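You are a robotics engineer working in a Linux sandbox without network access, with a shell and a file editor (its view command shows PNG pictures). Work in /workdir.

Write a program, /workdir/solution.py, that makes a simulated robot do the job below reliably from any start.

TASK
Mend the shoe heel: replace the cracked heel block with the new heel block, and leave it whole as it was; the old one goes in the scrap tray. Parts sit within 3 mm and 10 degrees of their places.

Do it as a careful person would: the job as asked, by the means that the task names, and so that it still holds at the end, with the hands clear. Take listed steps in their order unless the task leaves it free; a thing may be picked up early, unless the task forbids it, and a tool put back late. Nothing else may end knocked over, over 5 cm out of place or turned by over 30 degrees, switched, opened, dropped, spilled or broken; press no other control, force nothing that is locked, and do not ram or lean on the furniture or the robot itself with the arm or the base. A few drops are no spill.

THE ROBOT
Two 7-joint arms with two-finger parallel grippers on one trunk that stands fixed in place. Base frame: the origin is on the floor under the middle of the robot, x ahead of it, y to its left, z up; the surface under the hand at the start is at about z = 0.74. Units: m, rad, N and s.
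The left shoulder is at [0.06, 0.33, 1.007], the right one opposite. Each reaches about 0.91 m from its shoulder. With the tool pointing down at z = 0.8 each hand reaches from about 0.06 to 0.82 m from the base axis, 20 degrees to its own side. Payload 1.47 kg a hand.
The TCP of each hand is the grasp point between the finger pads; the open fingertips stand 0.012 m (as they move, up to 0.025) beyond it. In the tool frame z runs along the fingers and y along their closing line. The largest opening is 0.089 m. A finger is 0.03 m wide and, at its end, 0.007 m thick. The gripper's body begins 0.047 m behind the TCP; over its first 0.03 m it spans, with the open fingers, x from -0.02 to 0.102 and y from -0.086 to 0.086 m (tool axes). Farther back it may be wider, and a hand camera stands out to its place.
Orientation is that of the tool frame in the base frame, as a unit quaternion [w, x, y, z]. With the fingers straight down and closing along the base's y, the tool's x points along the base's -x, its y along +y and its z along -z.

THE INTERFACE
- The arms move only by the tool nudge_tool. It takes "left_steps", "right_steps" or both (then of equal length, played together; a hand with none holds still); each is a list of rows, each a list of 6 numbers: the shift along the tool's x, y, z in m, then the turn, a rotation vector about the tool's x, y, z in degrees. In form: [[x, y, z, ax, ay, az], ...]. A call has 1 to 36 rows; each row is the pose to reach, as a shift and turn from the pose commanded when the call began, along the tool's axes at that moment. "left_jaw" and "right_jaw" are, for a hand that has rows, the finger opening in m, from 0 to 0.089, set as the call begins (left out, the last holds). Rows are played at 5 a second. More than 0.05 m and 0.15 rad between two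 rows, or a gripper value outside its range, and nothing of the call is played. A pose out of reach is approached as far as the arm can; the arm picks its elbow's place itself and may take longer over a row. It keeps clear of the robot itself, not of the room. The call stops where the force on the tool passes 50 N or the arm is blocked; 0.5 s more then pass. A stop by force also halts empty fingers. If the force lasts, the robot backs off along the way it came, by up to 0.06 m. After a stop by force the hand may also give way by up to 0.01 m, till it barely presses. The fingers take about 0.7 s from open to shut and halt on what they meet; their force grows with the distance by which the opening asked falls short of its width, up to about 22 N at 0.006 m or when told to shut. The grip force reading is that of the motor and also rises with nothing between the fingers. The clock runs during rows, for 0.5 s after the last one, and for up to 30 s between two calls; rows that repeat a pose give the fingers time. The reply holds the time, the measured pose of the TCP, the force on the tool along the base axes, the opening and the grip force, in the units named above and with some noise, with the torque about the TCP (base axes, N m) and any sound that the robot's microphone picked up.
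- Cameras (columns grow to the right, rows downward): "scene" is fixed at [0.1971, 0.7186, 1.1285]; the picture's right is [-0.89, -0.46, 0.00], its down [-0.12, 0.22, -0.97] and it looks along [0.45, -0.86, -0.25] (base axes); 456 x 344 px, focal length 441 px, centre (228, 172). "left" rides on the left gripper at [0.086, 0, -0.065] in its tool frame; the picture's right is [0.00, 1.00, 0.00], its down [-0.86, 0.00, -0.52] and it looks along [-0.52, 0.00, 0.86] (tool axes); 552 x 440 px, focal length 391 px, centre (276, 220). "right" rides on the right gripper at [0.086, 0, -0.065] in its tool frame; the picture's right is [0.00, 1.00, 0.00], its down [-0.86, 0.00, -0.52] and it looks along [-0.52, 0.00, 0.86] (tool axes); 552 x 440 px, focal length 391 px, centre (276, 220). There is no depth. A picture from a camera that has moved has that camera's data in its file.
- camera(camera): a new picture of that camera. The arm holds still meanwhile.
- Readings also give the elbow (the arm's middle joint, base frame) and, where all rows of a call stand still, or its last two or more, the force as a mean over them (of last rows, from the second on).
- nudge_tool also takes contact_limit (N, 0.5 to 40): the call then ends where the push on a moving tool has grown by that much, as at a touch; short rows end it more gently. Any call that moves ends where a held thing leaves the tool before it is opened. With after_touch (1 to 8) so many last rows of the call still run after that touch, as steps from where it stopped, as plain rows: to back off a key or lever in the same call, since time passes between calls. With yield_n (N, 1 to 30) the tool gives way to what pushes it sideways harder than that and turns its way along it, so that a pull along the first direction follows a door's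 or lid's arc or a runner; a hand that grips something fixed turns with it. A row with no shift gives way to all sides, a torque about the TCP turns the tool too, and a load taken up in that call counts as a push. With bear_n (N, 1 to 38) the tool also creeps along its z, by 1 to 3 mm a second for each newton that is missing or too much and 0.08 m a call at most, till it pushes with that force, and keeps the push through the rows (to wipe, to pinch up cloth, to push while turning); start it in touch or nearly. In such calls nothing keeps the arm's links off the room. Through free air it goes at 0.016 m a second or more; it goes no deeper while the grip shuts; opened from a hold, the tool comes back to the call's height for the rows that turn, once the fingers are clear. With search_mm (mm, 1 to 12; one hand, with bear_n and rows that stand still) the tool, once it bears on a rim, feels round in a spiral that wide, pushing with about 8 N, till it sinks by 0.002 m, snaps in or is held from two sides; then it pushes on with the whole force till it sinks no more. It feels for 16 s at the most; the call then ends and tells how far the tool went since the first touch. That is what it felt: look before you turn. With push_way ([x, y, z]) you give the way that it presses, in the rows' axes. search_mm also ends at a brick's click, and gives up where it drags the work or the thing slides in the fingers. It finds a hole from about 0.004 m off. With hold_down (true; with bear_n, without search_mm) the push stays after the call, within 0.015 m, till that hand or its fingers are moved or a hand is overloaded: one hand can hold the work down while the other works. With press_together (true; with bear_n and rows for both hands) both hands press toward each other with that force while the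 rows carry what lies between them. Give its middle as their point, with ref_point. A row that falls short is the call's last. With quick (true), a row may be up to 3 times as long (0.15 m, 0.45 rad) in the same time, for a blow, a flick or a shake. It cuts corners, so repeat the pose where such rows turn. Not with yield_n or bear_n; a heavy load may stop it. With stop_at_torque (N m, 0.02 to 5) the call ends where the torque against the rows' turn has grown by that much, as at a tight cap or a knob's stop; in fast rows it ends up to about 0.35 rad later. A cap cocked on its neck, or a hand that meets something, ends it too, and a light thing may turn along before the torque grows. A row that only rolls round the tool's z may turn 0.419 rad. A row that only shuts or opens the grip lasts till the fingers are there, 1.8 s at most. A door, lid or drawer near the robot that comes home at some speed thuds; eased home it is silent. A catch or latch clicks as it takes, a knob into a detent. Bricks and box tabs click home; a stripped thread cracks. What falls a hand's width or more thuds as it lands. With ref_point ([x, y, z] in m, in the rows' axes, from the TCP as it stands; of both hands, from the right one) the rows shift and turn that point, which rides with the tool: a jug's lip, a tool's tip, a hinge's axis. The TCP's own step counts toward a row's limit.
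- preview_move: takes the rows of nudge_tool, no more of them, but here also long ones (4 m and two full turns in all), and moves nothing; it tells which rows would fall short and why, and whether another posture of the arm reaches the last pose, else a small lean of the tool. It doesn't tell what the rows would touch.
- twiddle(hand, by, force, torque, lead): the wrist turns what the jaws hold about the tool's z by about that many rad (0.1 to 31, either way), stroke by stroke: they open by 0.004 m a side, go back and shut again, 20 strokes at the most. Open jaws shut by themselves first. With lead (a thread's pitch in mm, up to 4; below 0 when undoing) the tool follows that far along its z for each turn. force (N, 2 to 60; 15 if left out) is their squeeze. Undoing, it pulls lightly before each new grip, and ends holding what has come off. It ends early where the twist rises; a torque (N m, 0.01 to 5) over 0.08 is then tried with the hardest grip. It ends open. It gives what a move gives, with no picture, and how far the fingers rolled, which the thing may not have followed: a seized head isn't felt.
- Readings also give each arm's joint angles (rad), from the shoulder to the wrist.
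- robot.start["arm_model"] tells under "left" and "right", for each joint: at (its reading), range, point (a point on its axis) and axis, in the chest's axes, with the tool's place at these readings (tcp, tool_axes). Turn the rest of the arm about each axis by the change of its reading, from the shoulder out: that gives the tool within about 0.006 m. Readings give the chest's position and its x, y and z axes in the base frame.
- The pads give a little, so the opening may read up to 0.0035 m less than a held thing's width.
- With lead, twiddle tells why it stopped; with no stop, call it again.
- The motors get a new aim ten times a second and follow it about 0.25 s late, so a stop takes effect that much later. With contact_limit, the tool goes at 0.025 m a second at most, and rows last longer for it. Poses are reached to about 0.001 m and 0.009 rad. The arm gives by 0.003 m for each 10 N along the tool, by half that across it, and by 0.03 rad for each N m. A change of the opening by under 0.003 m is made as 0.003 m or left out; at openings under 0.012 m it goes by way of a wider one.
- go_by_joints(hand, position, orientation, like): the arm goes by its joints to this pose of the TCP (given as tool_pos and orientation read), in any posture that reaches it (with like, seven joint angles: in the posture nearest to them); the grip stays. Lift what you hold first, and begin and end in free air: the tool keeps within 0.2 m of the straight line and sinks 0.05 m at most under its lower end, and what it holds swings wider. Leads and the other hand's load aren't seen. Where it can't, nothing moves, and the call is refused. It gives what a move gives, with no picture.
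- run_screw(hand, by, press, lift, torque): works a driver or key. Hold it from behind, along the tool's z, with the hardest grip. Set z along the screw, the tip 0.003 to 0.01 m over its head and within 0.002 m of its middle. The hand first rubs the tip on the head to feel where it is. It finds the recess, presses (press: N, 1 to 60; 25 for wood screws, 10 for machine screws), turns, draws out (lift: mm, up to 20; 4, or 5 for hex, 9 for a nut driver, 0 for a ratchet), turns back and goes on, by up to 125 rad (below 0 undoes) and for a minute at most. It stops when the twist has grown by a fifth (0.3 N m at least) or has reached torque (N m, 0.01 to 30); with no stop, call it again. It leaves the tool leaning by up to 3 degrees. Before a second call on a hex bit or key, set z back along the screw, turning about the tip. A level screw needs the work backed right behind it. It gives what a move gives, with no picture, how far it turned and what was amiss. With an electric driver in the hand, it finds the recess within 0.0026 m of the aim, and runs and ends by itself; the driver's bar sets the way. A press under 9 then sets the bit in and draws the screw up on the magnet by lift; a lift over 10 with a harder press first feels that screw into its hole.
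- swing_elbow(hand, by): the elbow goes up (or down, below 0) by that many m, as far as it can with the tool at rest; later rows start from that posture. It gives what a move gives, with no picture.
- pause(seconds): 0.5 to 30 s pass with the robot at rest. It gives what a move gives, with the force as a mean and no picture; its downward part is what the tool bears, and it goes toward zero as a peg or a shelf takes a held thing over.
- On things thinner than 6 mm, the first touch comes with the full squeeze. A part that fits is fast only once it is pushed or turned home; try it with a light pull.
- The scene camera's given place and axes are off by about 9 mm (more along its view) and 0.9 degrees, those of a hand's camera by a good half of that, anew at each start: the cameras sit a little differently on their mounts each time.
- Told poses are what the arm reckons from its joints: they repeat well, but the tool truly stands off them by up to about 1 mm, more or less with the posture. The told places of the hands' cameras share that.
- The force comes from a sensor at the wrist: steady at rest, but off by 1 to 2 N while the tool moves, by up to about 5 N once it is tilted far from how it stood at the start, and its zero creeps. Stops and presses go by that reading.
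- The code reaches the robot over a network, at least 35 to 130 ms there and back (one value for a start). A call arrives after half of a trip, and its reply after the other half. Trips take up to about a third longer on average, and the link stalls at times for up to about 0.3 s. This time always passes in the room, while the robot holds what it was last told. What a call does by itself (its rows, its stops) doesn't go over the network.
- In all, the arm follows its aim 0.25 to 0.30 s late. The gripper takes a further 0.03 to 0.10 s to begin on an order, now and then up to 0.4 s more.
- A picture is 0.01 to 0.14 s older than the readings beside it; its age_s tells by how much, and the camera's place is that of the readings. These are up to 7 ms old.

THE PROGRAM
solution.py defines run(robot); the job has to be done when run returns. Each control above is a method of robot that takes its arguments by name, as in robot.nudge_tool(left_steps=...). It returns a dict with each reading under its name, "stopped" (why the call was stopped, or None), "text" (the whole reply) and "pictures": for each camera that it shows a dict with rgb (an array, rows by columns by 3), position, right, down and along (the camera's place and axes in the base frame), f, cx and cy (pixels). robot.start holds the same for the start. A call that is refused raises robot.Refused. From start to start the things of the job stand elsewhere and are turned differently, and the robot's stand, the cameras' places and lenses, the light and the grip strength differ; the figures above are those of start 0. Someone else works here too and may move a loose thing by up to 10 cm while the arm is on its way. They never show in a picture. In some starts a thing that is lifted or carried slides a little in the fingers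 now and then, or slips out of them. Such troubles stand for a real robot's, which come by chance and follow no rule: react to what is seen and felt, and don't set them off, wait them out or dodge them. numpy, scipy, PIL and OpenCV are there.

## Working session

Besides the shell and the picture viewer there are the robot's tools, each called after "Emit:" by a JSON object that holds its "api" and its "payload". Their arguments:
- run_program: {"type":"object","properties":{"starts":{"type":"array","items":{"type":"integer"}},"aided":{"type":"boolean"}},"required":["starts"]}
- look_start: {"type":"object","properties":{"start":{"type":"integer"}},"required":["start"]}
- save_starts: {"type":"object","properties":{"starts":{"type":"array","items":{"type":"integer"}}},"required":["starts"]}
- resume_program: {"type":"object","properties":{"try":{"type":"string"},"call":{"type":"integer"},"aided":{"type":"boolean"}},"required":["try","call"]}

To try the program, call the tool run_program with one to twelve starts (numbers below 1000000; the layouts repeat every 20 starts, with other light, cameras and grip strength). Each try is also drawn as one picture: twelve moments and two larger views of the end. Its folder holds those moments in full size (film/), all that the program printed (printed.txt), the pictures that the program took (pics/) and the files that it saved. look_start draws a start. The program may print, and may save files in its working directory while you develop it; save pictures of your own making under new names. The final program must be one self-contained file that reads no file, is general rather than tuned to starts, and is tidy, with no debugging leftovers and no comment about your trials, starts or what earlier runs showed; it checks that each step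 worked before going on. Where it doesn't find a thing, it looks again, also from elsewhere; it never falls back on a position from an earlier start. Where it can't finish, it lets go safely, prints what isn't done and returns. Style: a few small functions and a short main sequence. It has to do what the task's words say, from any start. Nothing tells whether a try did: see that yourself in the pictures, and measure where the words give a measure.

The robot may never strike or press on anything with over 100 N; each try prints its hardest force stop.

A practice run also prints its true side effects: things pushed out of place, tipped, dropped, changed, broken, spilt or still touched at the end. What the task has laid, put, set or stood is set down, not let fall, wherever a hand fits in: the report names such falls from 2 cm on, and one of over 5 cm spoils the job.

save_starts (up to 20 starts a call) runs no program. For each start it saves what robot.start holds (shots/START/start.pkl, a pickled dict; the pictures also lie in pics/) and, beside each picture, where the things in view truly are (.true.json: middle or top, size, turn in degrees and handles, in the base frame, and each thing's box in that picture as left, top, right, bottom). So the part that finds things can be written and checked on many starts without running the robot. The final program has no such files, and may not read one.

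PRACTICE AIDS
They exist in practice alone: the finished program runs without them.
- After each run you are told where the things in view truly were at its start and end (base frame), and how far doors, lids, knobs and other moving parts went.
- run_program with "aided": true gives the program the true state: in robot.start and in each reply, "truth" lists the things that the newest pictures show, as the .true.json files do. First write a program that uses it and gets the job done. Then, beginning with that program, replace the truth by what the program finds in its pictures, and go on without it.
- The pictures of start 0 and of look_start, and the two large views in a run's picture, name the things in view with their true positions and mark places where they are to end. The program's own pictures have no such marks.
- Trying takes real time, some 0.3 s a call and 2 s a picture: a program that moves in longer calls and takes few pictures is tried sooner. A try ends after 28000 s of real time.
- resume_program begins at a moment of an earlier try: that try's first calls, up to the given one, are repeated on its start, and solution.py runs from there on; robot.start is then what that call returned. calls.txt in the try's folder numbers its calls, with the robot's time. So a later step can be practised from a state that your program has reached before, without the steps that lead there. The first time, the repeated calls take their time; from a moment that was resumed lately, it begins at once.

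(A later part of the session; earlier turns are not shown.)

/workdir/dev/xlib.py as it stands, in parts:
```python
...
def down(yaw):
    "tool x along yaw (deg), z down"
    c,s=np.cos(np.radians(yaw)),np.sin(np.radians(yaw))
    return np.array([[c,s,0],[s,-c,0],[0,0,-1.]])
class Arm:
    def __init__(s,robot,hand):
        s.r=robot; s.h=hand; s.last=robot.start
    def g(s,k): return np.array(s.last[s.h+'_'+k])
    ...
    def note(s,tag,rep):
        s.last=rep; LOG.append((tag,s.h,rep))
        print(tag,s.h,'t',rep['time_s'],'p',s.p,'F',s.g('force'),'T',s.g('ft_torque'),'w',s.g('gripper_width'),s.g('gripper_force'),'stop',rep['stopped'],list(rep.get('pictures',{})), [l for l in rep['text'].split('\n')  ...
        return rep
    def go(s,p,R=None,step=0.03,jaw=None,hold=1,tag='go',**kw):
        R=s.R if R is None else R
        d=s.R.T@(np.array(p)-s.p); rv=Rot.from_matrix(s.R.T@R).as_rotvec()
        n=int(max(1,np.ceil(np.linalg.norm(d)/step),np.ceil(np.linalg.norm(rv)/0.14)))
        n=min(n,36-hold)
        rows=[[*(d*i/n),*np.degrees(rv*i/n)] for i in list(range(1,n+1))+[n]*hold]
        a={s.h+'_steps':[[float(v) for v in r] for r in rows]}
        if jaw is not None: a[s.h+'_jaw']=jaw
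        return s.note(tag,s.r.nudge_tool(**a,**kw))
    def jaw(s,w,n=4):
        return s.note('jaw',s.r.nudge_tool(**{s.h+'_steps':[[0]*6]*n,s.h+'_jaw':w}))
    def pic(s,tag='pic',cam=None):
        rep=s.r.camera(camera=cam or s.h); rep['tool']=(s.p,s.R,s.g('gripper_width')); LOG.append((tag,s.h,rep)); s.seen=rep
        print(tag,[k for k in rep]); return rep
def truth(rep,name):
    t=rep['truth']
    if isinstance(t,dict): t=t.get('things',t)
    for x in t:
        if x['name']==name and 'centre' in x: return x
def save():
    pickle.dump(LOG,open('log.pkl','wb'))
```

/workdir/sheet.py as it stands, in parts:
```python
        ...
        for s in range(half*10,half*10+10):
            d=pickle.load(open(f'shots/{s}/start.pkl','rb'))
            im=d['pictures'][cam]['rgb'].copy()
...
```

Emit:
{"api": "run_program", "payload": {"starts": [8], "aided": true}}

```text
start 8: the program ran to its end; ended at 22 s after 21 calls; force stops 0; side effects: heel tip is still touched; picture: runs/003_start8/film.png
truly, at the start (base frame, m): upturned shoe middle [0.568, -0.005, 0.823], turned -73.0 degrees; heel lift middle [0.543, 0.075, 0.847], turned -73.0 degrees; new heel block middle [0.558, -0.171, 0.764], turned -109.0 degrees; heel band middle [0.543, 0.075, 0.88], turned -73.0 degrees; rubber heel tip middle [0.543, 0.075, 0.891], turned -73.0 degrees; cracked heel block middle [0.543, 0.075, 0.863], turned -73.0 degrees; scrap tray top [0.523, 0.295, 0.756], turned -88.0 degrees; heel work board middle [0.548, 0.095, 0.746], turned -88.0 degrees; scrap tray middle [0.523, 0.295, 0.764], turned -88.0 degrees
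truly, at the end (base frame, m): upturned shoe middle [0.568, -0.005, 0.823], turned -73.0 degrees; heel lift middle [0.543, 0.075, 0.847], turned -73.0 degrees; new heel block middle [0.558, -0.171, 0.764], turned -109.0 degrees; heel band middle [0.543, 0.075, 0.88], turned -73.0 degrees; rubber heel tip middle [0.532, 0.115, 0.931], turned -73.0 degrees; cracked heel block middle [0.543, 0.075, 0.863], turned -73.0 degrees; scrap tray top [0.523, 0.295, 0.756], turned -88.0 degrees; heel work board middle [0.548, 0.095, 0.746], turned -88.0 degrees; scrap tray middle [0.523, 0.295, 0.764], turned -88.0 degrees; heel leaflet middle [0.814, 0.325, 0.873], turned -93.0 degrees
eel tip', 'centre': [0.544, 0.076, 0.911], 'size': [0.043, 0.041, 0.011], 'yaw': -73.0, 'tilt': 0, 'foot_top_z': [0.905, 0.916]}, {'name': 'cracked heel block', 'centre': [0.543, 0.075, 0.863], 'size': [0.047, 0.045, 0.025], 'yaw': -73.0, 'tilt': 0, 'foot_top_z': [0.851, 0.876]}, {'name': 'scrap tray', 'top': [0.523, 0.295, 0.756], 'size': [0.104, 0.084], 'yaw': -88.0}, {'name': 'heel work board', 'centre': [0.548, 0.095, 0.746], 'size': [0.62, 0.24, 0.012], 'yaw': -88.0, 'tilt': 0, 'foot_top_z': [0.74, 0.752]}, {'name': 'scrap tray', 'centre': [0.523, 0.295, 0.764], 'size': [0.11, 0.09, 0.025], 'yaw': -88.0, 'tilt': 0, 'foot_top_z': [0.752, 0.777]}, {'name': 'heel leaflet', 'centre': [0.814, 0.325, 0.873], 'size': [0.42, 0.193, 0.265], 'yaw': -93.0, 'tilt': 0, 'foot_top_z': [0.74, 1.005]}]
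go left t 21.9 p [0.5316 0.1131 0.9506] F [ 0.1  0.  -0.4] T [ 0.01  0.02 -0.01] w 0.0412 27.8 stop None [] ["left joints allow a turn about the tool's z of: [2.094, -4.538]"]
pic ['stopped', 'text', 'taken', 'truth', 'pictures', 'tool']
pic ['stopped', 'text', 'taken', 'truth', 'pictures', 'tool']
[{'name': 'upturned shoe', 'centre': [0.568, -0.005, 0.823], 'size': [0.227, 0.1, 0.142], 'yaw': -73.0, 'tilt': 0, 'foot_top_z': [0.752, 0.894]}, {'name': 'heel lift', 'centre': [0.543, 0.075, 0.847], 'size': [0.048, 0.046, 0.008], 'yaw': -73.0, 'tilt': 0, 'foot_top_z': [0.843, 0.851]}, {'name': 'new heel block', 'centre': [0.558, -0.171, 0.764], 'size': [0.047, 0.045, 0.025], 'yaw': -109.0, 'tilt': 0, 'foot_top_z': [0.752, 0.777]}, {'name': 'heel band', 'centre': [0.543, 0.075, 0.88], 'size': [0.045, 0.043, 0.009], 'yaw': -73.0, 'tilt': 0, 'foot_top_z': [0.876, 0.885]}, {'name': 'rubber heel tip', 'centre': [0.532, 0.115, 0.931], 'size': [0.043, 0.041, 0.011], 'yaw': -73.0, 'tilt': 0, 'foot_top_z': [0.925, 0.937]}, {'name': 'cracked heel block', 'centre': [0.543, 0.075, 0.863], 'size': [0.047, 0.045, 0.025], 'yaw': -73.0, 'tilt': 0, 'foot_top_z': [0.851, 0.876]}, {'name': 'scrap tray', 'top': [0.523, 0.295, 0.756], 'size': [0.104, 0.084], 'yaw': -88.0}, {'name': 'heel work board', 'centre': [0.548, 0.095, 0.746], 'size': [0.62, 0.24, 0.012], 'yaw': -88.0, 'tilt': 0, 'foot_top_z': [0.74, 0.752]}, {'name': 'scrap tray', 'centre': [0.523, 0.295, 0.764], 'size': [0.11, 0.09, 0.025], 'yaw': -88.0, 'tilt': 0, 'foot_top_z': [0.752, 0.777]}, {'name': 'heel leaflet', 'centre': [0.814, 0.325, 0.873], 'size': [0.42, 0.193, 0.265], 'yaw': -93.0, 'tilt': 0, 'foot_top_z': [0.74, 1.005]}]
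```

```bash
cd /workdir; ls -R runs/003_start8 | head -50; grep -v "^\[{" runs/003_start8/printed.txt | cut -c1-200; cat runs/003_start8/calls.txt | cut -c1-200; cat runs/003_start8/pics/*left.json | head -c 600
cat > dev/mont.py <<'E'
import sys,cv2,numpy as np
out=sys.argv[1]; cols=int(sys.argv[2]); fs=sys.argv[3:]
ims=[]
for f in fs:
    im=cv2.imread(f); im=cv2.resize(im,(552,440)); cv2.putText(im,'/'.join(f.split('/')[1::2])[-34:],(4,16),0,0.5,(0,255,255),1); ims.append(im)
while len(ims)%cols: ims.append(np.zeros_like(ims[0]))
cv2.imwrite(out,np.vstack([np.hstack(ims[i:i+cols]) for i in range(0,len(ims),cols)]))
E
python3 dev/mont.py pics/m.png 3 $(ls runs/003_start8/pics/*.png | grep -v 000_)
```

```text
runs/003_start8:
calls.txt
film
film.png
log.pkl
pics
printed.txt
solution.py

runs/003_start8/film:
00_0s.png
01_0s.png
02_5s.png
03_5s.png
04_11s.png
05_11s.png
06_18s.png
07_18s.png
08_22s.png
09_22s.png
10_22s.png
11_22s.png

runs/003_start8/pics:
000_left.json
000_left.png
000_right.json
000_right.png
000_scene.json
000_scene.png
002_left.json
002_left.png
005_left.json
005_left.png
007_left.json
007_left.png
009_left.json
009_left.png
021_left.json
021_left.png
023_left.json
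023_left.png
024_scene.json
024_scene.png
go left t 3.6 p [0.543  0.0748 0.9998] F [0.2 0.1 0.2] T [-0.01  0.03  0.  ] w 0.0887 0.0 stop None [] ["left joints allow a turn about the tool's z of: [2.269, -4.363]"]
pic ['stopped', 'text', 'taken', 'truth', 'pictures', 'tool']
go left t 5.0 p [0.5344 0.1044 0.9402] F [ 0.2  0.1 -0.2] T [-0.02  0.04 -0.01] w 0.0887 0.1 stop None [] ["left joints allow a turn about the tool's z of: [2.094, -4.538]"]
pic ['stopped', 'text', 'taken', 'truth', 'pictures', 'tool']
go left t 6.8 p [0.5425 0.0744 0.9103] F [ 0.  -0.1  0.2] T [0.02 0.   0.  ] w 0.0887 0.1 stop None [] ["left joints allow a turn about the tool's z of: [2.269, -4.363]"]
pic ['stopped', 'text', 'taken', 'truth', 'pictures', 'tool']
jaw left t 8.7 p [0.5428 0.0742 0.9104] F [0.  0.1 0.1] T [-0.03  0.   -0.01] w 0.0412 27.4 stop None [] ["left joints allow a turn about the tool's z of: [2.269, -4.363]"]
pic ['stopped', 'text', 'taken', 'truth', 'pictures', 'tool']
pull left t 9.9 p [0.5428 0.0742 0.9104] F [ 1.3 -2.3 -2.2] T [-0.02  0.01  0.03] w 0.0412 28.0 stop None [] ["left joints allow a turn about the tool's z of: [2.269, -4.363]"]
pull left t 11.3 p [0.5435 0.0761 0.9138] F [ 0.2  0.1 -0.1] T [-0.03  0.01  0.  ] w 0.0412 28.2 stop None [] ["left joints allow a turn about the tool's z of: [2.269, -4.363]", 'heard: pop']
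pull left t 12.5 p [0.5431 0.0748 0.9138] F [-0.1  0.  -0.5] T [ 0.   -0.02 -0.01] w 0.0412 27.8 stop None [] ["left joints allow a turn about the tool's z of: [2.269, -4.363]"]
pull left t 13.7 p [0.5425 0.0757 0.9138] F [ 0.  -0.1  0. ] T [-0.03  0.02  0.  ] w 0.0412 27.4 stop None [] ["left joints allow a turn about the tool's z of: [2.269, -4.363]"]
pull left t 15.0 p [0.5429 0.0748 0.9168] F [ 0.1  0.  -0.5] T [0.   0.01 0.  ] w 0.0412 27.8 stop None [] ["left joints allow a turn about the tool's z of: [2.269, -4.363]"]
pull left t 16.2 p [0.5429 0.0751 0.9179] F [ 0.1 -0.1 -0.3] T [ 0.01  0.01 -0.01] w 0.0412 27.7 stop None [] ["left joints allow a turn about the tool's z of: [2.269, -4.363]"]
pull left t 17.8 p [0.5434 0.0744 0.9232] F [ 0.2  0.1 -0.4] T [ 0.    0.02 -0.01] w 0.0412 27.9 stop None [] ["left joints allow a turn about the tool's z of: [2.269, -4.363]"]
pull left t 19.1 p [0.5425 0.0753 0.9262] F [ 0.2  0.1 -0.4] T [-0.01  0.03 -0.01] w 0.0412 27.3 stop None [] ["left joints allow a turn about the tool's z of: [2.269, -4.363]"]
pull left t 20.7 p [0.5432 0.0748 0.9303] F [-0.2 -0.1 -0.1] T [ 0.01 -0.03  0.  ] w 0.0412 28.0 stop None [] ["left joints allow a turn about the tool's z of: [2.269, -4.363]"]
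pic ['stopped', 'text', 'taken', 'truth', 'pictures', 'tool']
go left t 21.9 p [0.5316 0.1131 0.9506] F [ 0.1  0.  -0.4] T [ 0.01  0.02 -0.01] w 0.0412 27.8 stop None [] ["left joints allow a turn about the tool's z of: [2.094, -4.538]"]
pic ['stopped', 'text', 'taken', 'truth', 'pictures', 'tool']
pic ['stopped', 'text', 'taken', 'truth', 'pictures', 'tool']
1 3.6 s nudge_tool
2 3.6 s camera
3 5.0 s nudge_tool
4 5.1 s camera
5 6.8 s nudge_tool
6 6.9 s camera
7 8.7 s nudge_tool
8 8.7 s camera
9 9.9 s nudge_tool
10 11.3 s nudge_tool
11 12.5 s nudge_tool
12 13.7 s nudge_tool
13 15.0 s nudge_tool
14 16.2 s nudge_tool
15 17.8 s nudge_tool
16 19.1 s nudge_tool
17 20.7 s nudge_tool
18 20.8 s camera
19 21.9 s nudge_tool
20 22.0 s camera
21 22.1 s camera
{"position": [0.2576, 0.1867, 1.2031], "right": [0.0001, 1.0, -0.0011], "down": [0.8553, 0.0005, 0.5181], "along": [0.5181, -0.0011, -0.8553], "f": 390.6, "cx": 276.0, "cy": 220.0, "age_s": 0.044}{"position": [0.5684, -0.0065, 1.0648], "right": [-0.9559, -0.2936, 0.0012], "down": [-0.2512, 0.82, 0.5143], "along": [-0.152, 0.4913, -0.8576], "f": 390.6, "cx": 276.0, "cy": 220.0, "age_s": 0.052}{"position": [0.5594, 0.0224, 1.0047], "right": [-0.9563, -0.2926, -0.0045], "down": [-0.2524, 0.817, 0.5184], "along": [-0.148, 0.4969, -0.8551], "f": 390.6, "cx": 276.0, "cy": 220.0, "age_s": 0.035}{"pos
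```

View /workdir/pics/m.png

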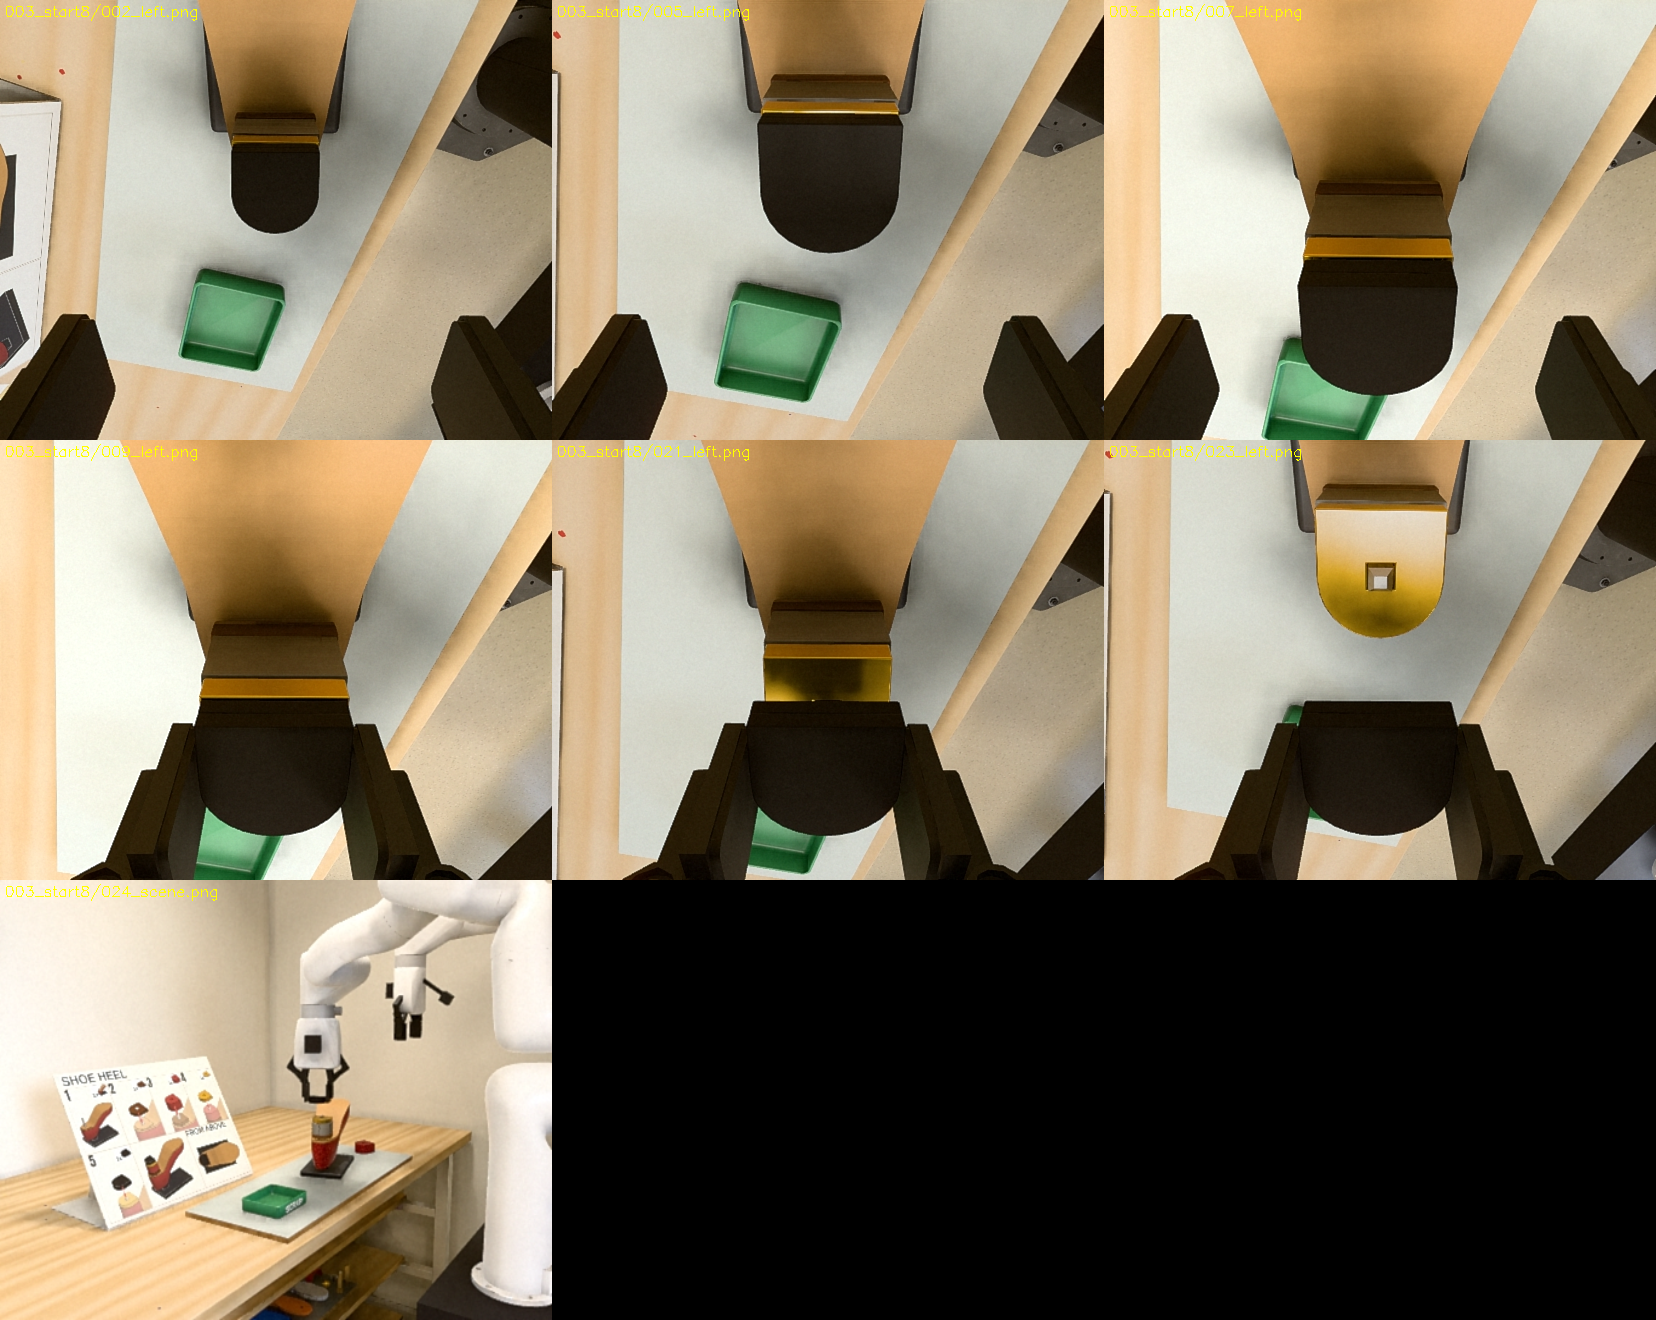

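```bash
cd /workdir; cat > dev/maps.py <<'E'
import pickle,numpy as np,cv2
def proj(p,X):
    d=X-p['position']; z=d@p['along']
    return np.stack([p['cx']+p['f']*(d@p['right'])/z,p['cy']+p['f']*(d@p['down'])/z],-1),z
ims=[]
xs=np.arange(0.95,0.25,-0.0025); ys=np.arange(0.6,-0.6,-0.0025)
X,Y=np.meshgrid(xs,ys,indexing='ij'); P=np.stack([X,Y,np.full_like(X,0.745)],-1)
for s in range(20):
    d=pickle.load(open(f'shots/{s}/start.pkl','rb'))
    out=np.zeros(X.shape+(3,),np.uint8)
    for c in ['scene','right','left']:
        p=d['pictures'][c]; uv,z=proj(p,P); uv=uv.astype(np.float32)
        im=cv2.remap(p['rgb'],uv[...,0],uv[...,1],1)
        h,w=p['rgb'].shape[:2]
        ok=(uv[...,0]>0)&(uv[...,0]<w-1)&(uv[...,1]>0)&(uv[...,1]<(h-1 if c=='scene' else 310))&(z>0)
        if c=='left': ok&=(Y>-0.05)
        out[ok]=im[ok]
    for sy,col in [(0.33,(0,0,255)),(-0.33,(255,0,255))]:
        cv2.circle(out,(int((0.6-sy)/0.0025),int((0.95-0.06)/0.0025)),int(0.70/0.0025),col,1)
    for x in (0.3,0.4,0.5,0.6,0.7,0.8): cv2.putText(out,str(x),(0,int((0.95-x)/0.0025)+3),0,0.35,(255,255,255),1); cv2.line(out,(22,int((0.95-x)/0.0025)),(40,int((0.95-x)/0.0025)),(255,255,255),1)
    cv2.putText(out,str(s),(440,25),0,0.7,(255,255,0),2)
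    ims.append(out)
cv2.imwrite('pics/m.png',np.vstack([np.hstack(ims[i:i+4]) for i in range(0,20,4)])[...,::-1])
E
python3 dev/maps.py
```

```text
(no output)
```

View /workdir/pics/m.png

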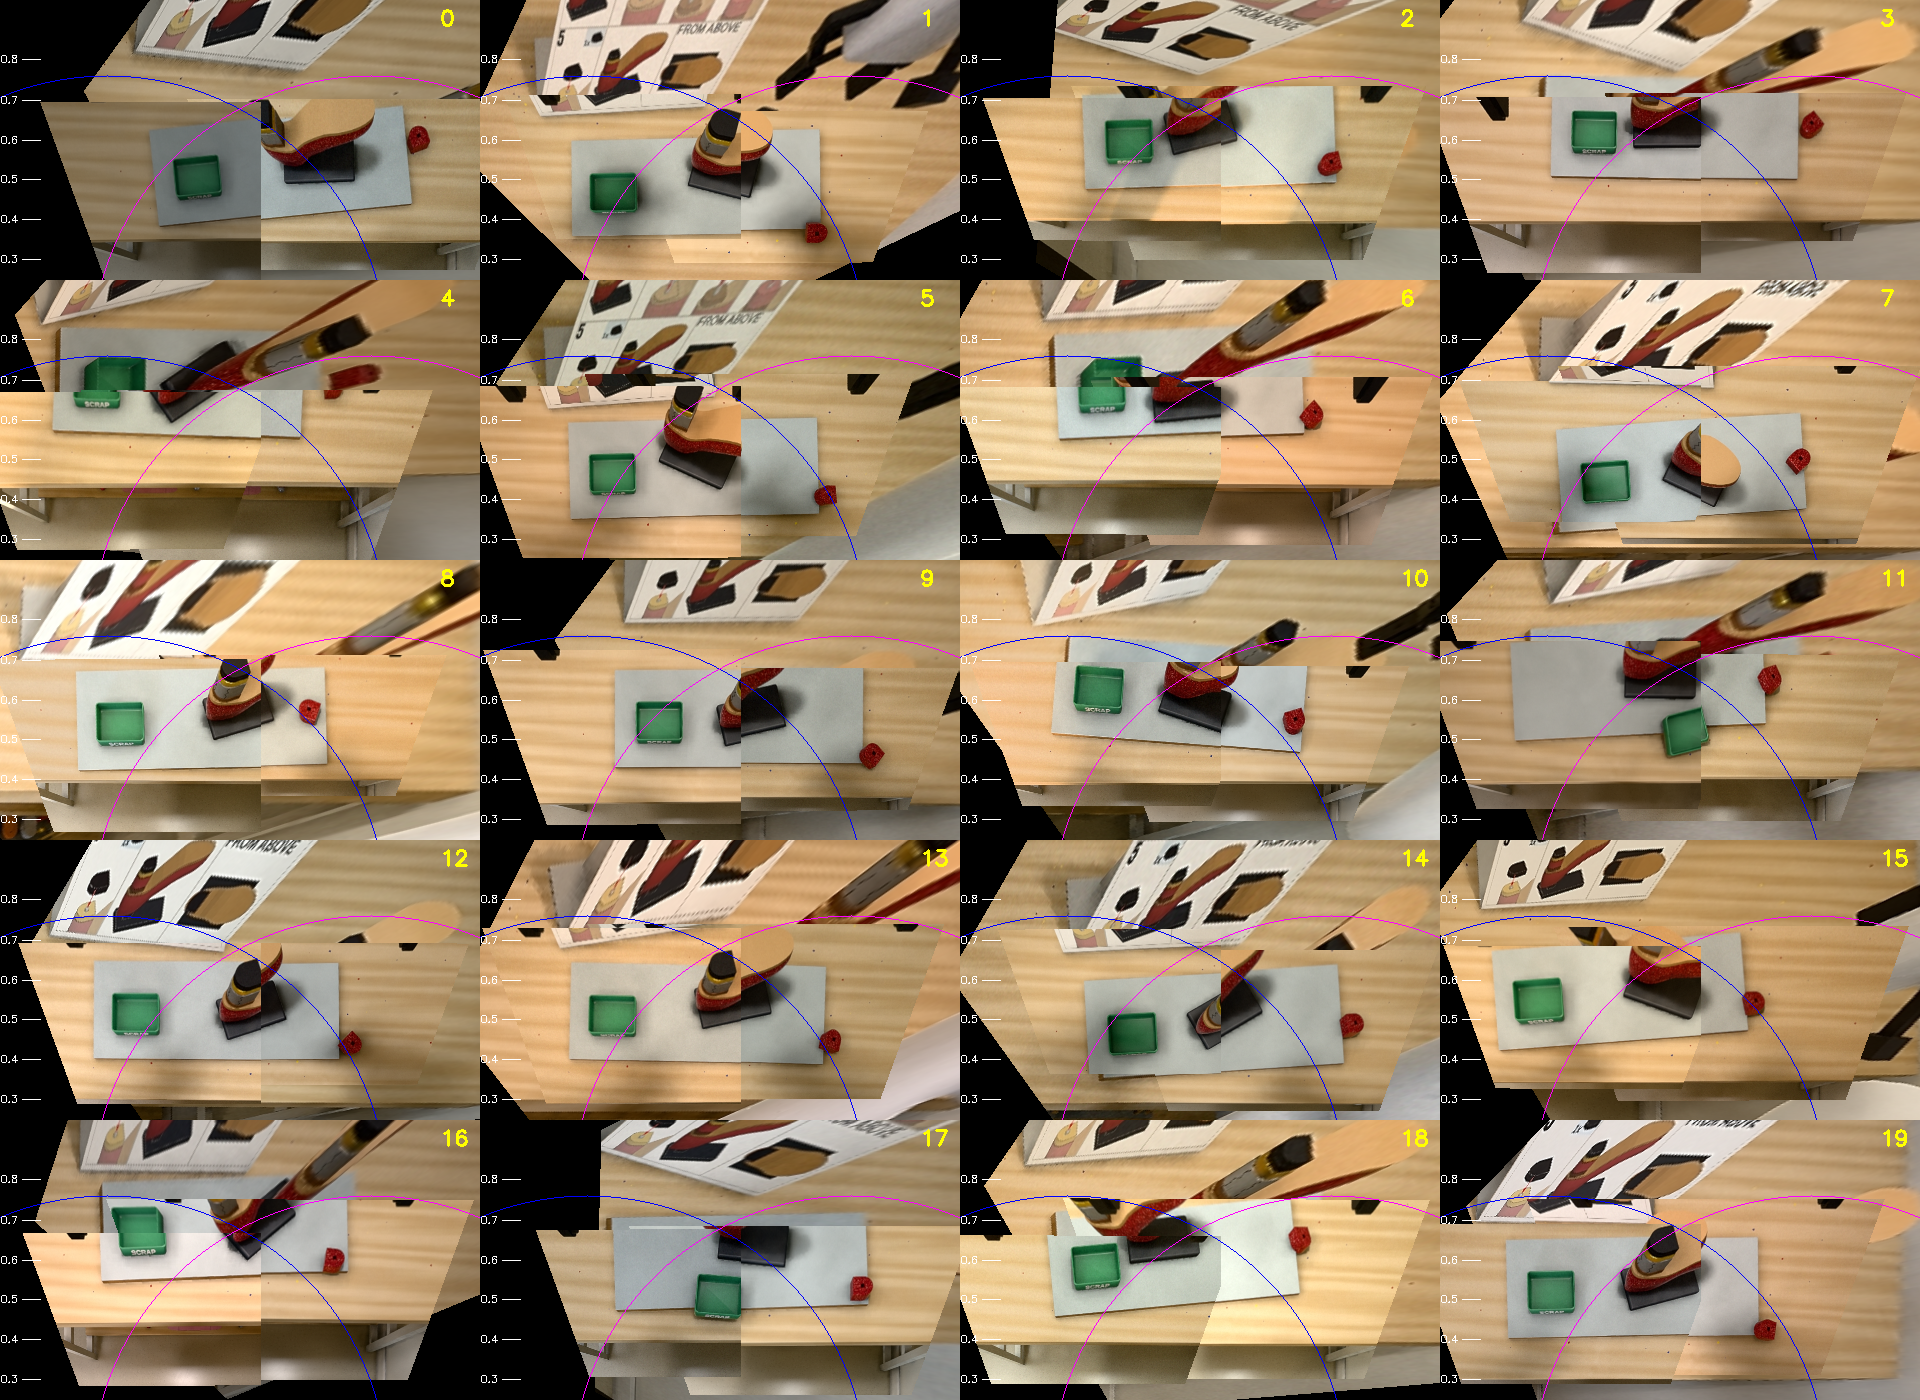

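```bash
cd /workdir; python3 - <<'E'
s=open('dev/xlib.py').read()
s=s.replace("s.r=robot; s.h=hand; s.last=robot.start","s.r=robot; s.h=hand; s.last=robot.start; s.cp=s.p; s.cR=s.R")
s=s.replace("""        R=s.R if R is None else R
        d=s.R.T@(np.array(p)-s.p); rv=Rot.from_matrix(s.R.T@R).as_rotvec()""","""        R=s.cR if R is None else R
        d=s.cR.T@(np.array(p)-s.cp); rv=Rot.from_matrix(s.cR.T@R).as_rotvec()""")
s=s.replace("        return s.note(tag,s.r.nudge_tool(**a,**kw))","""        rep=s.note(tag,s.r.nudge_tool(**a,**kw))
        if rep['stopped'] or 'bear_n' in kw: s.cp,s.cR=s.p,s.R
        else:
            s.cp,s.cR=np.array(p,float),R
            print('     err',np.round((s.p-s.cp)*1000,1),np.round(np.degrees(Rot.from_matrix(s.R@R.T).as_rotvec()),2))
        return rep""")
s=s.replace("print(tag,[k for k in rep]); return rep","print('   pic',tag); return rep").replace("('left_','right_','chest','time_s')","('left_','right_','chest','time_s','left joints','right joints')").replace(",list(rep.get('pictures',{}))","")
open('dev/xlib.py','w').write(s)
E
cat > dev/x2.py <<'E'
def run(robot):
    try: main(robot)
    finally: save()
def view(L,c,yaw,dist=0.16,tag='view',tilt=0):
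    R=down(yaw)@Rot.from_euler('y',tilt,degrees=True).as_matrix()
    L.go(np.array(c)-R@(np.array([0.086,0,-0.065])+dist*np.array([-0.517,0,0.856])),R); return L.pic(tag)
def main(robot):
    L=Arm(robot,'left')
    t=truth(robot.start,'rubber heel tip'); c=np.array(t['centre']); yaw=t['yaw']
    nb=truth(robot.start,'new heel block')
    R=down(yaw); ax=R[:,0]; top=np.r_[c[:2],0.896]
    L.go([c[0],c[1],1.0],R)
    view(L,top,yaw,0.2,'tip_on'); view(L,top,yaw+60,0.16,'tip_on'); view(L,top,yaw+120,0.16,'tip_on'); view(L,top,yaw-60,0.16,'tip_on');view(L,top,yaw,0.15,'tip_on',25); view(L,top,yaw,0.15,'tip_on')
    A=np.array([0.47,0.19,0.752]); B=np.array([0.50,0.48,0.74])
    def at(z,c=c): return [c[0],c[1],z]
    def park(spot,zb,zg,name):
        L.go(at(0.96)); L.go(at(0.96,spot)); L.go(at(spot[2]+zg-zb+0.008,spot))
        L.go(at(spot[2]+zg-zb-0.006,spot),step=0.003,contact_limit=3,tag='set')
        L.jaw(0.065); L.pic(name+'_set'); view(L,spot,yaw,0.15,name+'_park');view(L,spot,yaw+60,0.16,name+'_park'); view(L,spot,yaw,0.25,name+'_park'); L.go(at(0.96,spot),R)
    L.go(at(0.93),R,jaw=0.065); L.go(at(0.9100),step=0.01); L.jaw(0); L.pic('tip_grip')
    L.go(at(0.93),step=0.004); L.pic('tip_hand')
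    park(A,0.885,0.910,'tip')
    L.go(at(0.96)); view(L,top,yaw,0.15,'band_on'); view(L,top,yaw+60,0.15,'band_on')
    L.go(at(0.93),R,jaw=0.065); L.go(at(0.9005),step=0.01); L.jaw(0); L.pic('band_grip')
    L.go(at(0.93),step=0.004); L.pic('band_hand')
    park(B,0.876,0.9005,'band')
    L.go(at(0.96)); view(L,top,yaw,0.15,'old_on'); view(L,top,yaw+60,0.15,'old_on')
    L.go(at(0.93),R,jaw=0.065); L.go(at(0.88),step=0.01); L.jaw(0); L.pic('old_grip')
    L.go(at(0.94),step=0.005); L.pic('old_hand')
    view(L,top,yaw,0.17,'post')
    tr=truth(robot.start,'scrap tray'); T=np.r_[tr['centre'][:2],0.756]
    park(T,0.851,0.88,'old')
    L.go(at(0.96)); view(L,top,yaw,0.14,'post'); view(L,top,yaw+60,0.14,'post'); view(L,top,yaw+60,0.14,'post',-25)
    L.go(at(0.98),R)
    n=np.array(nb['centre']); Rn=down(nb['yaw'])
    L.go(at(0.98,n+[-0.02,0.03,0]),Rn); view(L,n,nb['yaw'],0.17,'new_park'); view(L,n,nb['yaw'],0.14,'new_park')
    L.go(at(0.83,n),Rn,jaw=0.07); L.go(at(0.781,n),step=0.01); L.jaw(0); L.pic('new_grip')
    L.go(at(0.96,n)); L.pic('new_hand'); L.go(at(0.96),R); view(L,top,yaw,0.17,'post_new')
    def mount(zg,zb,name,push):
        L.go(at(0.95),R); L.go(at(0.896+zg-zb),step=0.01); L.pic(name+'_over')
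        L.go(at(zg-0.004),step=0.003,contact_limit=5,tag='mount'); L.pic(name+'_mounted')
        L.go(L.cp,hold=6,bear_n=push,tag='bear'); L.pic(name+'_pushed'); print(truth(L.seen,{'new':'new heel block','band':'heel band','tip':'rubber heel tip'}[name]))
        L.jaw(0.065); view(L,top,yaw,0.15,name+'_on'); L.go(at(0.96),R)
    mount(0.88,0.851,'new',8)
    for spot,zb,zg,name,push in [(B,0.876,0.9005,'band',8),(A,0.885,0.910,'tip',20)]:
        L.go(at(0.96,spot)); L.go(at(0.80,spot)); L.go(at(spot[2]+zg-zb,spot),step=0.01); L.jaw(0); L.go(at(0.96,spot)); L.pic(name+'_hand')
        L.go(at(0.96)); mount(zg,zb,name,push)
E
cat dev/xlib.py dev/x2.py > solution.py
```

```text
(no output)
```

Emit:
{"api": "run_program", "payload": {"starts": [8], "aided": true}}

```text
start 8: the program ran to its end; ended at 192 s after 151 calls; force stops 1, the hardest at 50 N; side effects: none; picture: runs/004_start8/film.png
truly, at the start (base frame, m): upturned shoe middle [0.568, -0.005, 0.823], turned -73.0 degrees; heel lift middle [0.543, 0.075, 0.847], turned -73.0 degrees; new heel block middle [0.558, -0.171, 0.764], turned -109.0 degrees; heel band middle [0.543, 0.075, 0.88], turned -73.0 degrees; rubber heel tip middle [0.543, 0.075, 0.891], turned -73.0 degrees; cracked heel block middle [0.543, 0.075, 0.863], turned -73.0 degrees; scrap tray top [0.523, 0.295, 0.756], turned -88.0 degrees; heel work board middle [0.548, 0.095, 0.746], turned -88.0 degrees; scrap tray middle [0.523, 0.295, 0.764], turned -88.0 degrees
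truly, at the end (base frame, m): upturned shoe middle [0.568, -0.006, 0.823], turned -73.0 degrees; heel lift middle [0.543, 0.075, 0.847], turned -73.0 degrees; new heel block middle [0.557, -0.17, 0.764], turned -110.0 degrees; heel band middle [0.571, 0.467, 0.744], turned -74.0 degrees; rubber heel tip middle [0.543, 0.075, 0.891], turned -73.0 degrees; scrap tray top [0.683, 0.083, 0.771], turned -52.0 degrees; heel work board middle [0.548, 0.095, 0.746], turned -88.0 degrees; scrap tray middle [0.682, 0.083, 0.763], turned -52.0 degrees; heel leaflet middle [0.814, 0.325, 0.873], turned -93.0 degrees
ft t 175.0 p [0.4692 0.1903 0.7727] F [ 0.2  0.3 -0.1] T [-0.04  0.04 -0.01] w 0.0648 0.1 stop None ['stops so far: 1, the hardest at 50 N']
     err [-0.8  0.3 -4.3] [-0.18  0.14 -0.17]
jaw left t 176.8 p [0.4699 0.1894 0.7763] F [-1.2  1.2  8.6] T [-0.15  0.01 -0.01] w 0.04 27.1 stop None ['stops so far: 1, the hardest at 50 N']
go left t 179.0 p [0.4698 0.19   0.956 ] F [-0.2  0.4 -0.5] T [-0.07 -0.03  0.  ] w 0.04 27.3 stop None ['stops so far: 1, the hardest at 50 N']
     err [-0.2  0.  -4. ] [ 0.23  0.12 -0.17]
   pic tip_hand
go left t 181.0 p [0.5425 0.075  0.9553] F [ 0.2  0.4 -0.7] T [-0.05  0.03  0.  ] w 0.04 27.7 stop None ['stops so far: 1, the hardest at 50 N']
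     err [-0.5  0.  -4.7] [ 0.14  0.18 -0.17]
go left t 181.9 p [0.543  0.0747 0.9456] F [ 0.1  0.4 -0.3] T [-0.06  0.02  0.  ] w 0.04 26.9 stop None ['stops so far: 1, the hardest at 50 N']
     err [ 0.  -0.3 -4.4] [ 0.14  0.18 -0.17]
go left t 183.3 p [0.542  0.0752 0.9167] F [ 0.   0.5 -0.3] T [-0.07  0.01  0.  ] w 0.0412 27.9 stop None ['stops so far: 1, the hardest at 50 N']
     err [-1.   0.2 -4.3] [ 0.14  0.18 -0.17]
   pic tip_over
mount left t 184.8 p [0.5422 0.0749 0.911 ] F [-0.2  0.4  0.3] T [-0.09 -0.02  0.  ] w 0.0412 27.2 stop stopped in row 4 (left hand): the force on the tool changed by as much as was asked; the commanded pose now lies on the row's line, as far along as the tool got ['stops so far: 1, the hardest at 50 N', "stopped in row 4 (left hand): the force on the tool changed by as much as was asked; the commanded pose now lies on the row's line, as far along as the tool got"]
   pic tip_mounted
bear left t 186.8 p [0.5428 0.0745 0.9093] F [-5.9  7.2 20.1] T [ 0.03  0.13 -0.01] w 0.0412 27.8 stop None ['heard: snap', 'stops so far: 1, the hardest at 50 N']
   pic tip_pushed
{'name': 'rubber heel tip', 'centre': [0.543, 0.075, 0.891], 'size': [0.043, 0.041, 0.011], 'yaw': -73.0, 'tilt': 0, 'foot_top_z': [0.885, 0.896]}
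jaw left t 189.3 p [0.5429 0.0745 0.9093] F [-0.3  0.4  0. ] T [-0.06 -0.04 -0.01] w 0.0645 0.1 stop None ['stops so far: 1, the hardest at 50 N']
go left t 190.5 p [0.5406 0.0832 0.949 ] F [-0.2  0.7 -0.3] T [-0.11 -0.02 -0.01] w 0.0645 0.0 stop None ['stops so far: 1, the hardest at 50 N']
     err [  0.1   0.1 -10.4] [ 0.16  0.02 -0.17]
   pic tip_on
go left t 191.5 p [0.5432 0.0751 0.949 ] F [ 0.   0.5 -0.3] T [-0.07  0.01 -0.01] w 0.0645 0.0 stop None ['stops so far: 1, the hardest at 50 N']
     err [  0.2   0.1 -11. ] [ 0.16  0.02 -0.17]
```

```bash
cd /workdir; grep -v "^     err" runs/004_start8/printed.txt | sed "s/'stops so far: 1, the hardest at 50 N'//; s/ T \[[^]]*\]//" | cut -c1-230 | sed -n 14,125p
```

```text
go left t 20.6 p [0.5432 0.0748 0.9299] F [ 0.1 -0.1 -0.1] w 0.0648 0.1 stop None []
go left t 21.9 p [0.5426 0.0749 0.9098] F [0.1 0.1 0.1] w 0.0648 0.1 stop None []
jaw left t 23.7 p [0.5426 0.0749 0.9099] F [0.2 0.1 0.3] w 0.0412 27.9 stop None []
   pic tip_grip
go left t 25.7 p [0.5427 0.0747 0.9299] F [ 0.3  0.1 -0.3] w 0.0412 27.9 stop None ['heard: pop']
   pic tip_hand
go left t 26.8 p [0.5433 0.0751 0.9604] F [ 0.1  0.  -0.6] w 0.0412 27.3 stop None []
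go left t 28.6 p [0.4702 0.1894 0.9603] F [ 0.4  0.2 -0.5] w 0.0412 27.6 stop None []
go left t 30.5 p [0.4695 0.1899 0.785 ] F [0.4 0.1 0. ] w 0.0412 27.6 stop None []
set left t 32.1 p [0.4702 0.1892 0.7767] F [-0.2  0.2  0.2] w 0.0412 28.3 stop stopped in row 5 (left hand): the force on the tool changed by as much as was asked; the commanded pose now lies on the row's line, as far along as the
jaw left t 33.7 p [0.4702 0.1892 0.7767] F [ 0.1  0.1 -0.1] w 0.0645 0.0 stop None []
   pic tip_set
go left t 34.9 p [0.4672 0.199  0.8151] F [0.2 0.1 0. ] w 0.0645 0.0 stop None []
   pic tip_park
go left t 37.4 p [0.4665 0.1914 0.8235] F [0.2 0.1 0. ] w 0.0645 0.0 stop None []
   pic tip_park
go left t 39.8 p [0.4815 0.1494 0.9009] F [ 0.2  0.2 -0.2] w 0.0645 0.0 stop None []
   pic tip_park
go left t 41.2 p [0.4693 0.1906 0.9594] F [ 0.   0.2 -0.1] w 0.0645 0.2 stop None []
go left t 43.0 p [0.5422 0.0755 0.9594] F [0.  0.3 0.1] w 0.0645 0.1 stop None []
go left t 44.0 p [0.5399 0.0839 0.9594] F [-0.1 -0.2 -0.2] w 0.0645 0.1 stop None []
   pic band_on
go left t 46.4 p [0.5342 0.0775 0.9593] F [0.2 0.1 0. ] w 0.0645 0.1 stop None []
   pic band_on
go left t 48.9 p [0.5424 0.0754 0.9296] F [0.4 0.2 0. ] w 0.0645 0.3 stop None []
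go left t 50.2 p [0.5421 0.0752 0.9005] F [0.1 0.  0.4] w 0.0645 0.1 stop None []
jaw left t 52.0 p [0.5422 0.0753 0.9008] F [-0.1  0.   0.2] w 0.0428 27.7 stop None []
   pic band_grip
go left t 54.5 p [0.5425 0.0758 0.9298] F [-0.1  0.2 -0.4] w 0.0428 27.7 stop None []
   pic band_hand
go left t 55.5 p [0.5427 0.0761 0.9606] F [ 0.3  0.3 -0.3] w 0.0428 27.8 stop None []
go left t 59.1 p [0.4997 0.481  0.9592] F [ 0.   0.1 -0.1] w 0.0428 27.8 stop None []
go left t 61.2 p [0.5005 0.4807 0.7718] F [-0.1  0.2 -0.3] w 0.0428 27.6 stop None []
set left t 62.8 p [0.5005 0.4811 0.7648] F [-0.1  0.6  0.4] w 0.0428 27.7 stop stopped in row 5 (left hand): the force on the tool changed by as much as was asked; the commanded pose now lies on the row's line, as far along as the
jaw left t 64.4 p [0.5005 0.4811 0.7648] F [0.  0.2 0.2] w 0.0648 0.1 stop None []
   pic band_set
go left t 65.7 p [0.4977 0.4878 0.8028] F [0.1 0.1 0.4] w 0.0648 0.1 stop None []
   pic band_park
go left t 68.1 p [0.4969 0.4803 0.8117] F [0.1 0.5 0.2] w 0.0648 0.1 stop None []
   pic band_park
go left t 70.5 p [0.5129 0.4382 0.889 ] F [0.1 0.1 0.2] w 0.0648 0.0 stop None []
   pic band_park
go left t 72.0 p [0.4987 0.4804 0.9603] F [ 0.2  0.4 -0.1] w 0.0648 0.0 stop None []
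go left t 75.5 p [0.5416 0.0748 0.9614] F [0.  0.5 0.1] w 0.0648 0.0 stop None []
go left t 76.5 p [0.5394 0.083  0.9609] F [0.1 0.1 0.4] w 0.0648 0.2 stop None []
   pic old_on
go left t 79.0 p [0.5339 0.077  0.9614] F [0.2 0.3 0.2] w 0.0648 0.0 stop None []
   pic old_on
go left t 81.4 p [0.5419 0.075  0.932 ] F [-0.1  0.4  0.5] w 0.0648 0.1 stop None []
go left t 83.4 p [0.5415 0.075  0.8817] F [0.2 0.3 0.1] w 0.0648 0.0 stop None []
jaw left t 85.2 p [0.542  0.0754 0.8817] F [0.3 0.6 0.1] w 0.0443 27.6 stop None []
   pic old_grip
go left t 88.4 p [0.5417 0.0757 0.942 ] F [ 0.   0.2 -0.4] w 0.0443 27.8 stop None []
   pic old_hand
go left t 89.7 p [0.5421 0.0736 0.978 ] F [ 0.5  0.5 -0.4] w 0.0443 27.6 stop None []
   pic post
go left t 90.7 p [0.541  0.0757 0.9613] F [0.3 0.2 0.1] w 0.0443 27.8 stop None []
go left t 93.1 p [0.5221 0.2954 0.9605] F [-0.2  0.1 -0.5] w 0.0443 27.8 stop None []
go left t 95.1 p [0.5222 0.2952 0.7933] F [ 0.   0.1 -0.2] w 0.0443 27.7 stop None []
set left t 96.5 p [0.5221 0.2949 0.7868] F [0.  0.2 0.3] w 0.0443 27.4 stop stopped in row 5 (left hand): the force on the tool changed by as much as was asked; the commanded pose now lies on the row's line, as far along as the to
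jaw left t 98.1 p [0.5221 0.2947 0.7864] F [ 0.   0.2 -0.6] w 0.0639 0.0 stop None []
   pic old_set
go left t 99.4 p [0.5204 0.3026 0.8192] F [ 0.   0.2 -1.1] w 0.0639 0.0 stop None []
   pic old_park
go left t 101.8 p [0.5201 0.2958 0.8278] F [-0.1  0.5 -1. ] w 0.0639 0.1 stop None []
   pic old_park
go left t 104.3 p [0.5362 0.2536 0.9044] F [ 0.1  0.3 -0.8] w 0.0639 0.0 stop None []
   pic old_park
go left t 105.7 p [0.5226 0.295  0.9594] F [ 0.1  0.  -1. ] w 0.0639 0.0 stop None []
go left t 108.2 p [0.5435 0.0741 0.9587] F [-0.1  0.2 -1.1] w 0.0639 0.0 stop None []
go left t 109.2 p [0.5392 0.088  0.95  ] F [ 0.   0.2 -0.8] w 0.0639 0.1 stop None []
   pic post
go left t 111.7 p [0.5296 0.0775 0.9503] F [ 0.3  0.6 -0.9] w 0.0639 0.1 stop None []
   pic post
go left t 113.3 p [0.5539 0.072  0.9504] F [-0.2  0.3 -1.2] w 0.0639 0.2 stop None []
   pic post
go left t 116.0 p [0.5431 0.0743 0.9793] F [ 0.   0.3 -1. ] w 0.0639 0.1 stop None []
go left t 119.4 p [ 0.5388 -0.1322  0.9778] F [-0.2  0.1 -1.3] w 0.0639 0.0 stop None ['left hand out of reach, approached as far as the arm can: row 8 (row 8: the arm would meet the other arm; short by 0.009 m and 0.035 rad)']
go left t 121.6 p [ 0.559  -0.1636  0.8437] F [-0.2  0.5  0. ] w 0.0645 0.0 stop None []
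   pic new_park
go left t 122.8 p [ 0.5637 -0.1488  0.8182] F [0.1 0.4 0.3] w 0.0645 0.0 stop None []
   pic new_park
go left t 123.9 p [ 0.5596 -0.1623  0.8289] F [0.2 0.3 0. ] w 0.0698 0.0 stop None []
go left t 125.7 p [ 0.5669 -0.1637  0.8111] F [-1.4  5.1 39.2] w 0.0716 4.5 stop None []
jaw left t 127.6 p [ 0.5732 -0.1654  0.8152] F [-1.  -0.6  2.4] w 0.0028 24.7 stop stopped in row 4 (left hand): the force on the tool passed its limit at 50 N (the readings are from after the stop); the commanded pose is now the 
   pic new_grip
go left t 129.8 p [ 0.5643 -0.1556  0.9936] F [ 0.2  0.3 -1.4] w 0.0031 24.8 stop None []
   pic new_hand
go left t 132.7 p [0.5355 0.0827 0.991 ] F [-3.3 -4.1 18. ] w 0.0031 25.6 stop None []
go left t 133.7 p [0.5369 0.0873 0.994 ] F [-0.5  0.5 -1.2] w 0.0031 24.7 stop None []
   pic post_new
go left t 134.7 p [0.5388 0.0834 0.9835] F [-1.7  0.  23.3] w 0.0028 25.4 stop None []
go left t 136.1 p [0.5415 0.0875 0.9444] F [3.5 1.7 0.2] w 0.0028 25.2 stop None []
   pic new_over
mount left t 137.6 p [0.5417 0.0877 0.9379] F [1.7 1.2 0.1] w 0.0031 25.3 stop stopped in row 4 (left hand): the force on the tool changed by as much as was asked; the commanded pose now lies on the row's line, as far along as the
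   pic new_mounted
bear left t 139.6 p [0.5418 0.0867 0.9376] F [2.6 4.9 7.9] w 0.0028 25.1 stop None []
   pic new_pushed
{'name': 'new heel block', 'centre': [0.557, -0.17, 0.764], 'size': [0.047, 0.045, 0.025], 'yaw': -110.0, 'tilt': 0, 'foot_top_z': [0.752, 0.777]}
jaw left t 142.6 p [0.5419 0.0864 0.9375] F [ 0.2  0.6 -1.2] w 0.0648 0.1 stop None []
go left t 143.6 p [0.5387 0.0821 0.9542] F [ 0.2  0.4 -1. ] w 0.0648 0.1 stop None []
   pic new_on
go left t 144.6 p [0.5411 0.0741 0.955 ] F [ 0.   0.3 -0.3] w 0.0648 0.2 stop None []
go left t 148.3 p [0.4996 0.4795 0.9544] F [-0.2  0.4 -0.1] w 0.0648 0.0 stop None ['heard: thud', ]
go left t 150.3 p [0.498  0.4789 0.7944] F [-0.2  0.5 -0.2] w 0.0648 0.1 stop None []
go left t 151.9 p [0.4977 0.479  0.76  ] F [-0.6  1.3  3.1] w 0.0651 0.5 stop None []
jaw left t 153.9 p [0.4992 0.4789 0.7645] F [-1.1  1.  11.5] w 0.0 23.2 stop None []
go left t 156.1 p [0.4998 0.4793 0.9548] F [-0.1  0.3 -0.4] w 0.0 22.3 stop None []
   pic band_hand
go left t 159.7 p [0.5415 0.0739 0.9549] F [-0.1  0.4 -0.4] w 0.0 22.9 stop None []
go left t 160.7 p [0.5409 0.0742 0.9448] F [-0.1  0.1 -0.3] w 0.0 23.1 stop None []
go left t 162.1 p [0.5406 0.0743 0.9156] F [-0.1  0.2 -0.3] w 0.0 23.1 stop None []
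```

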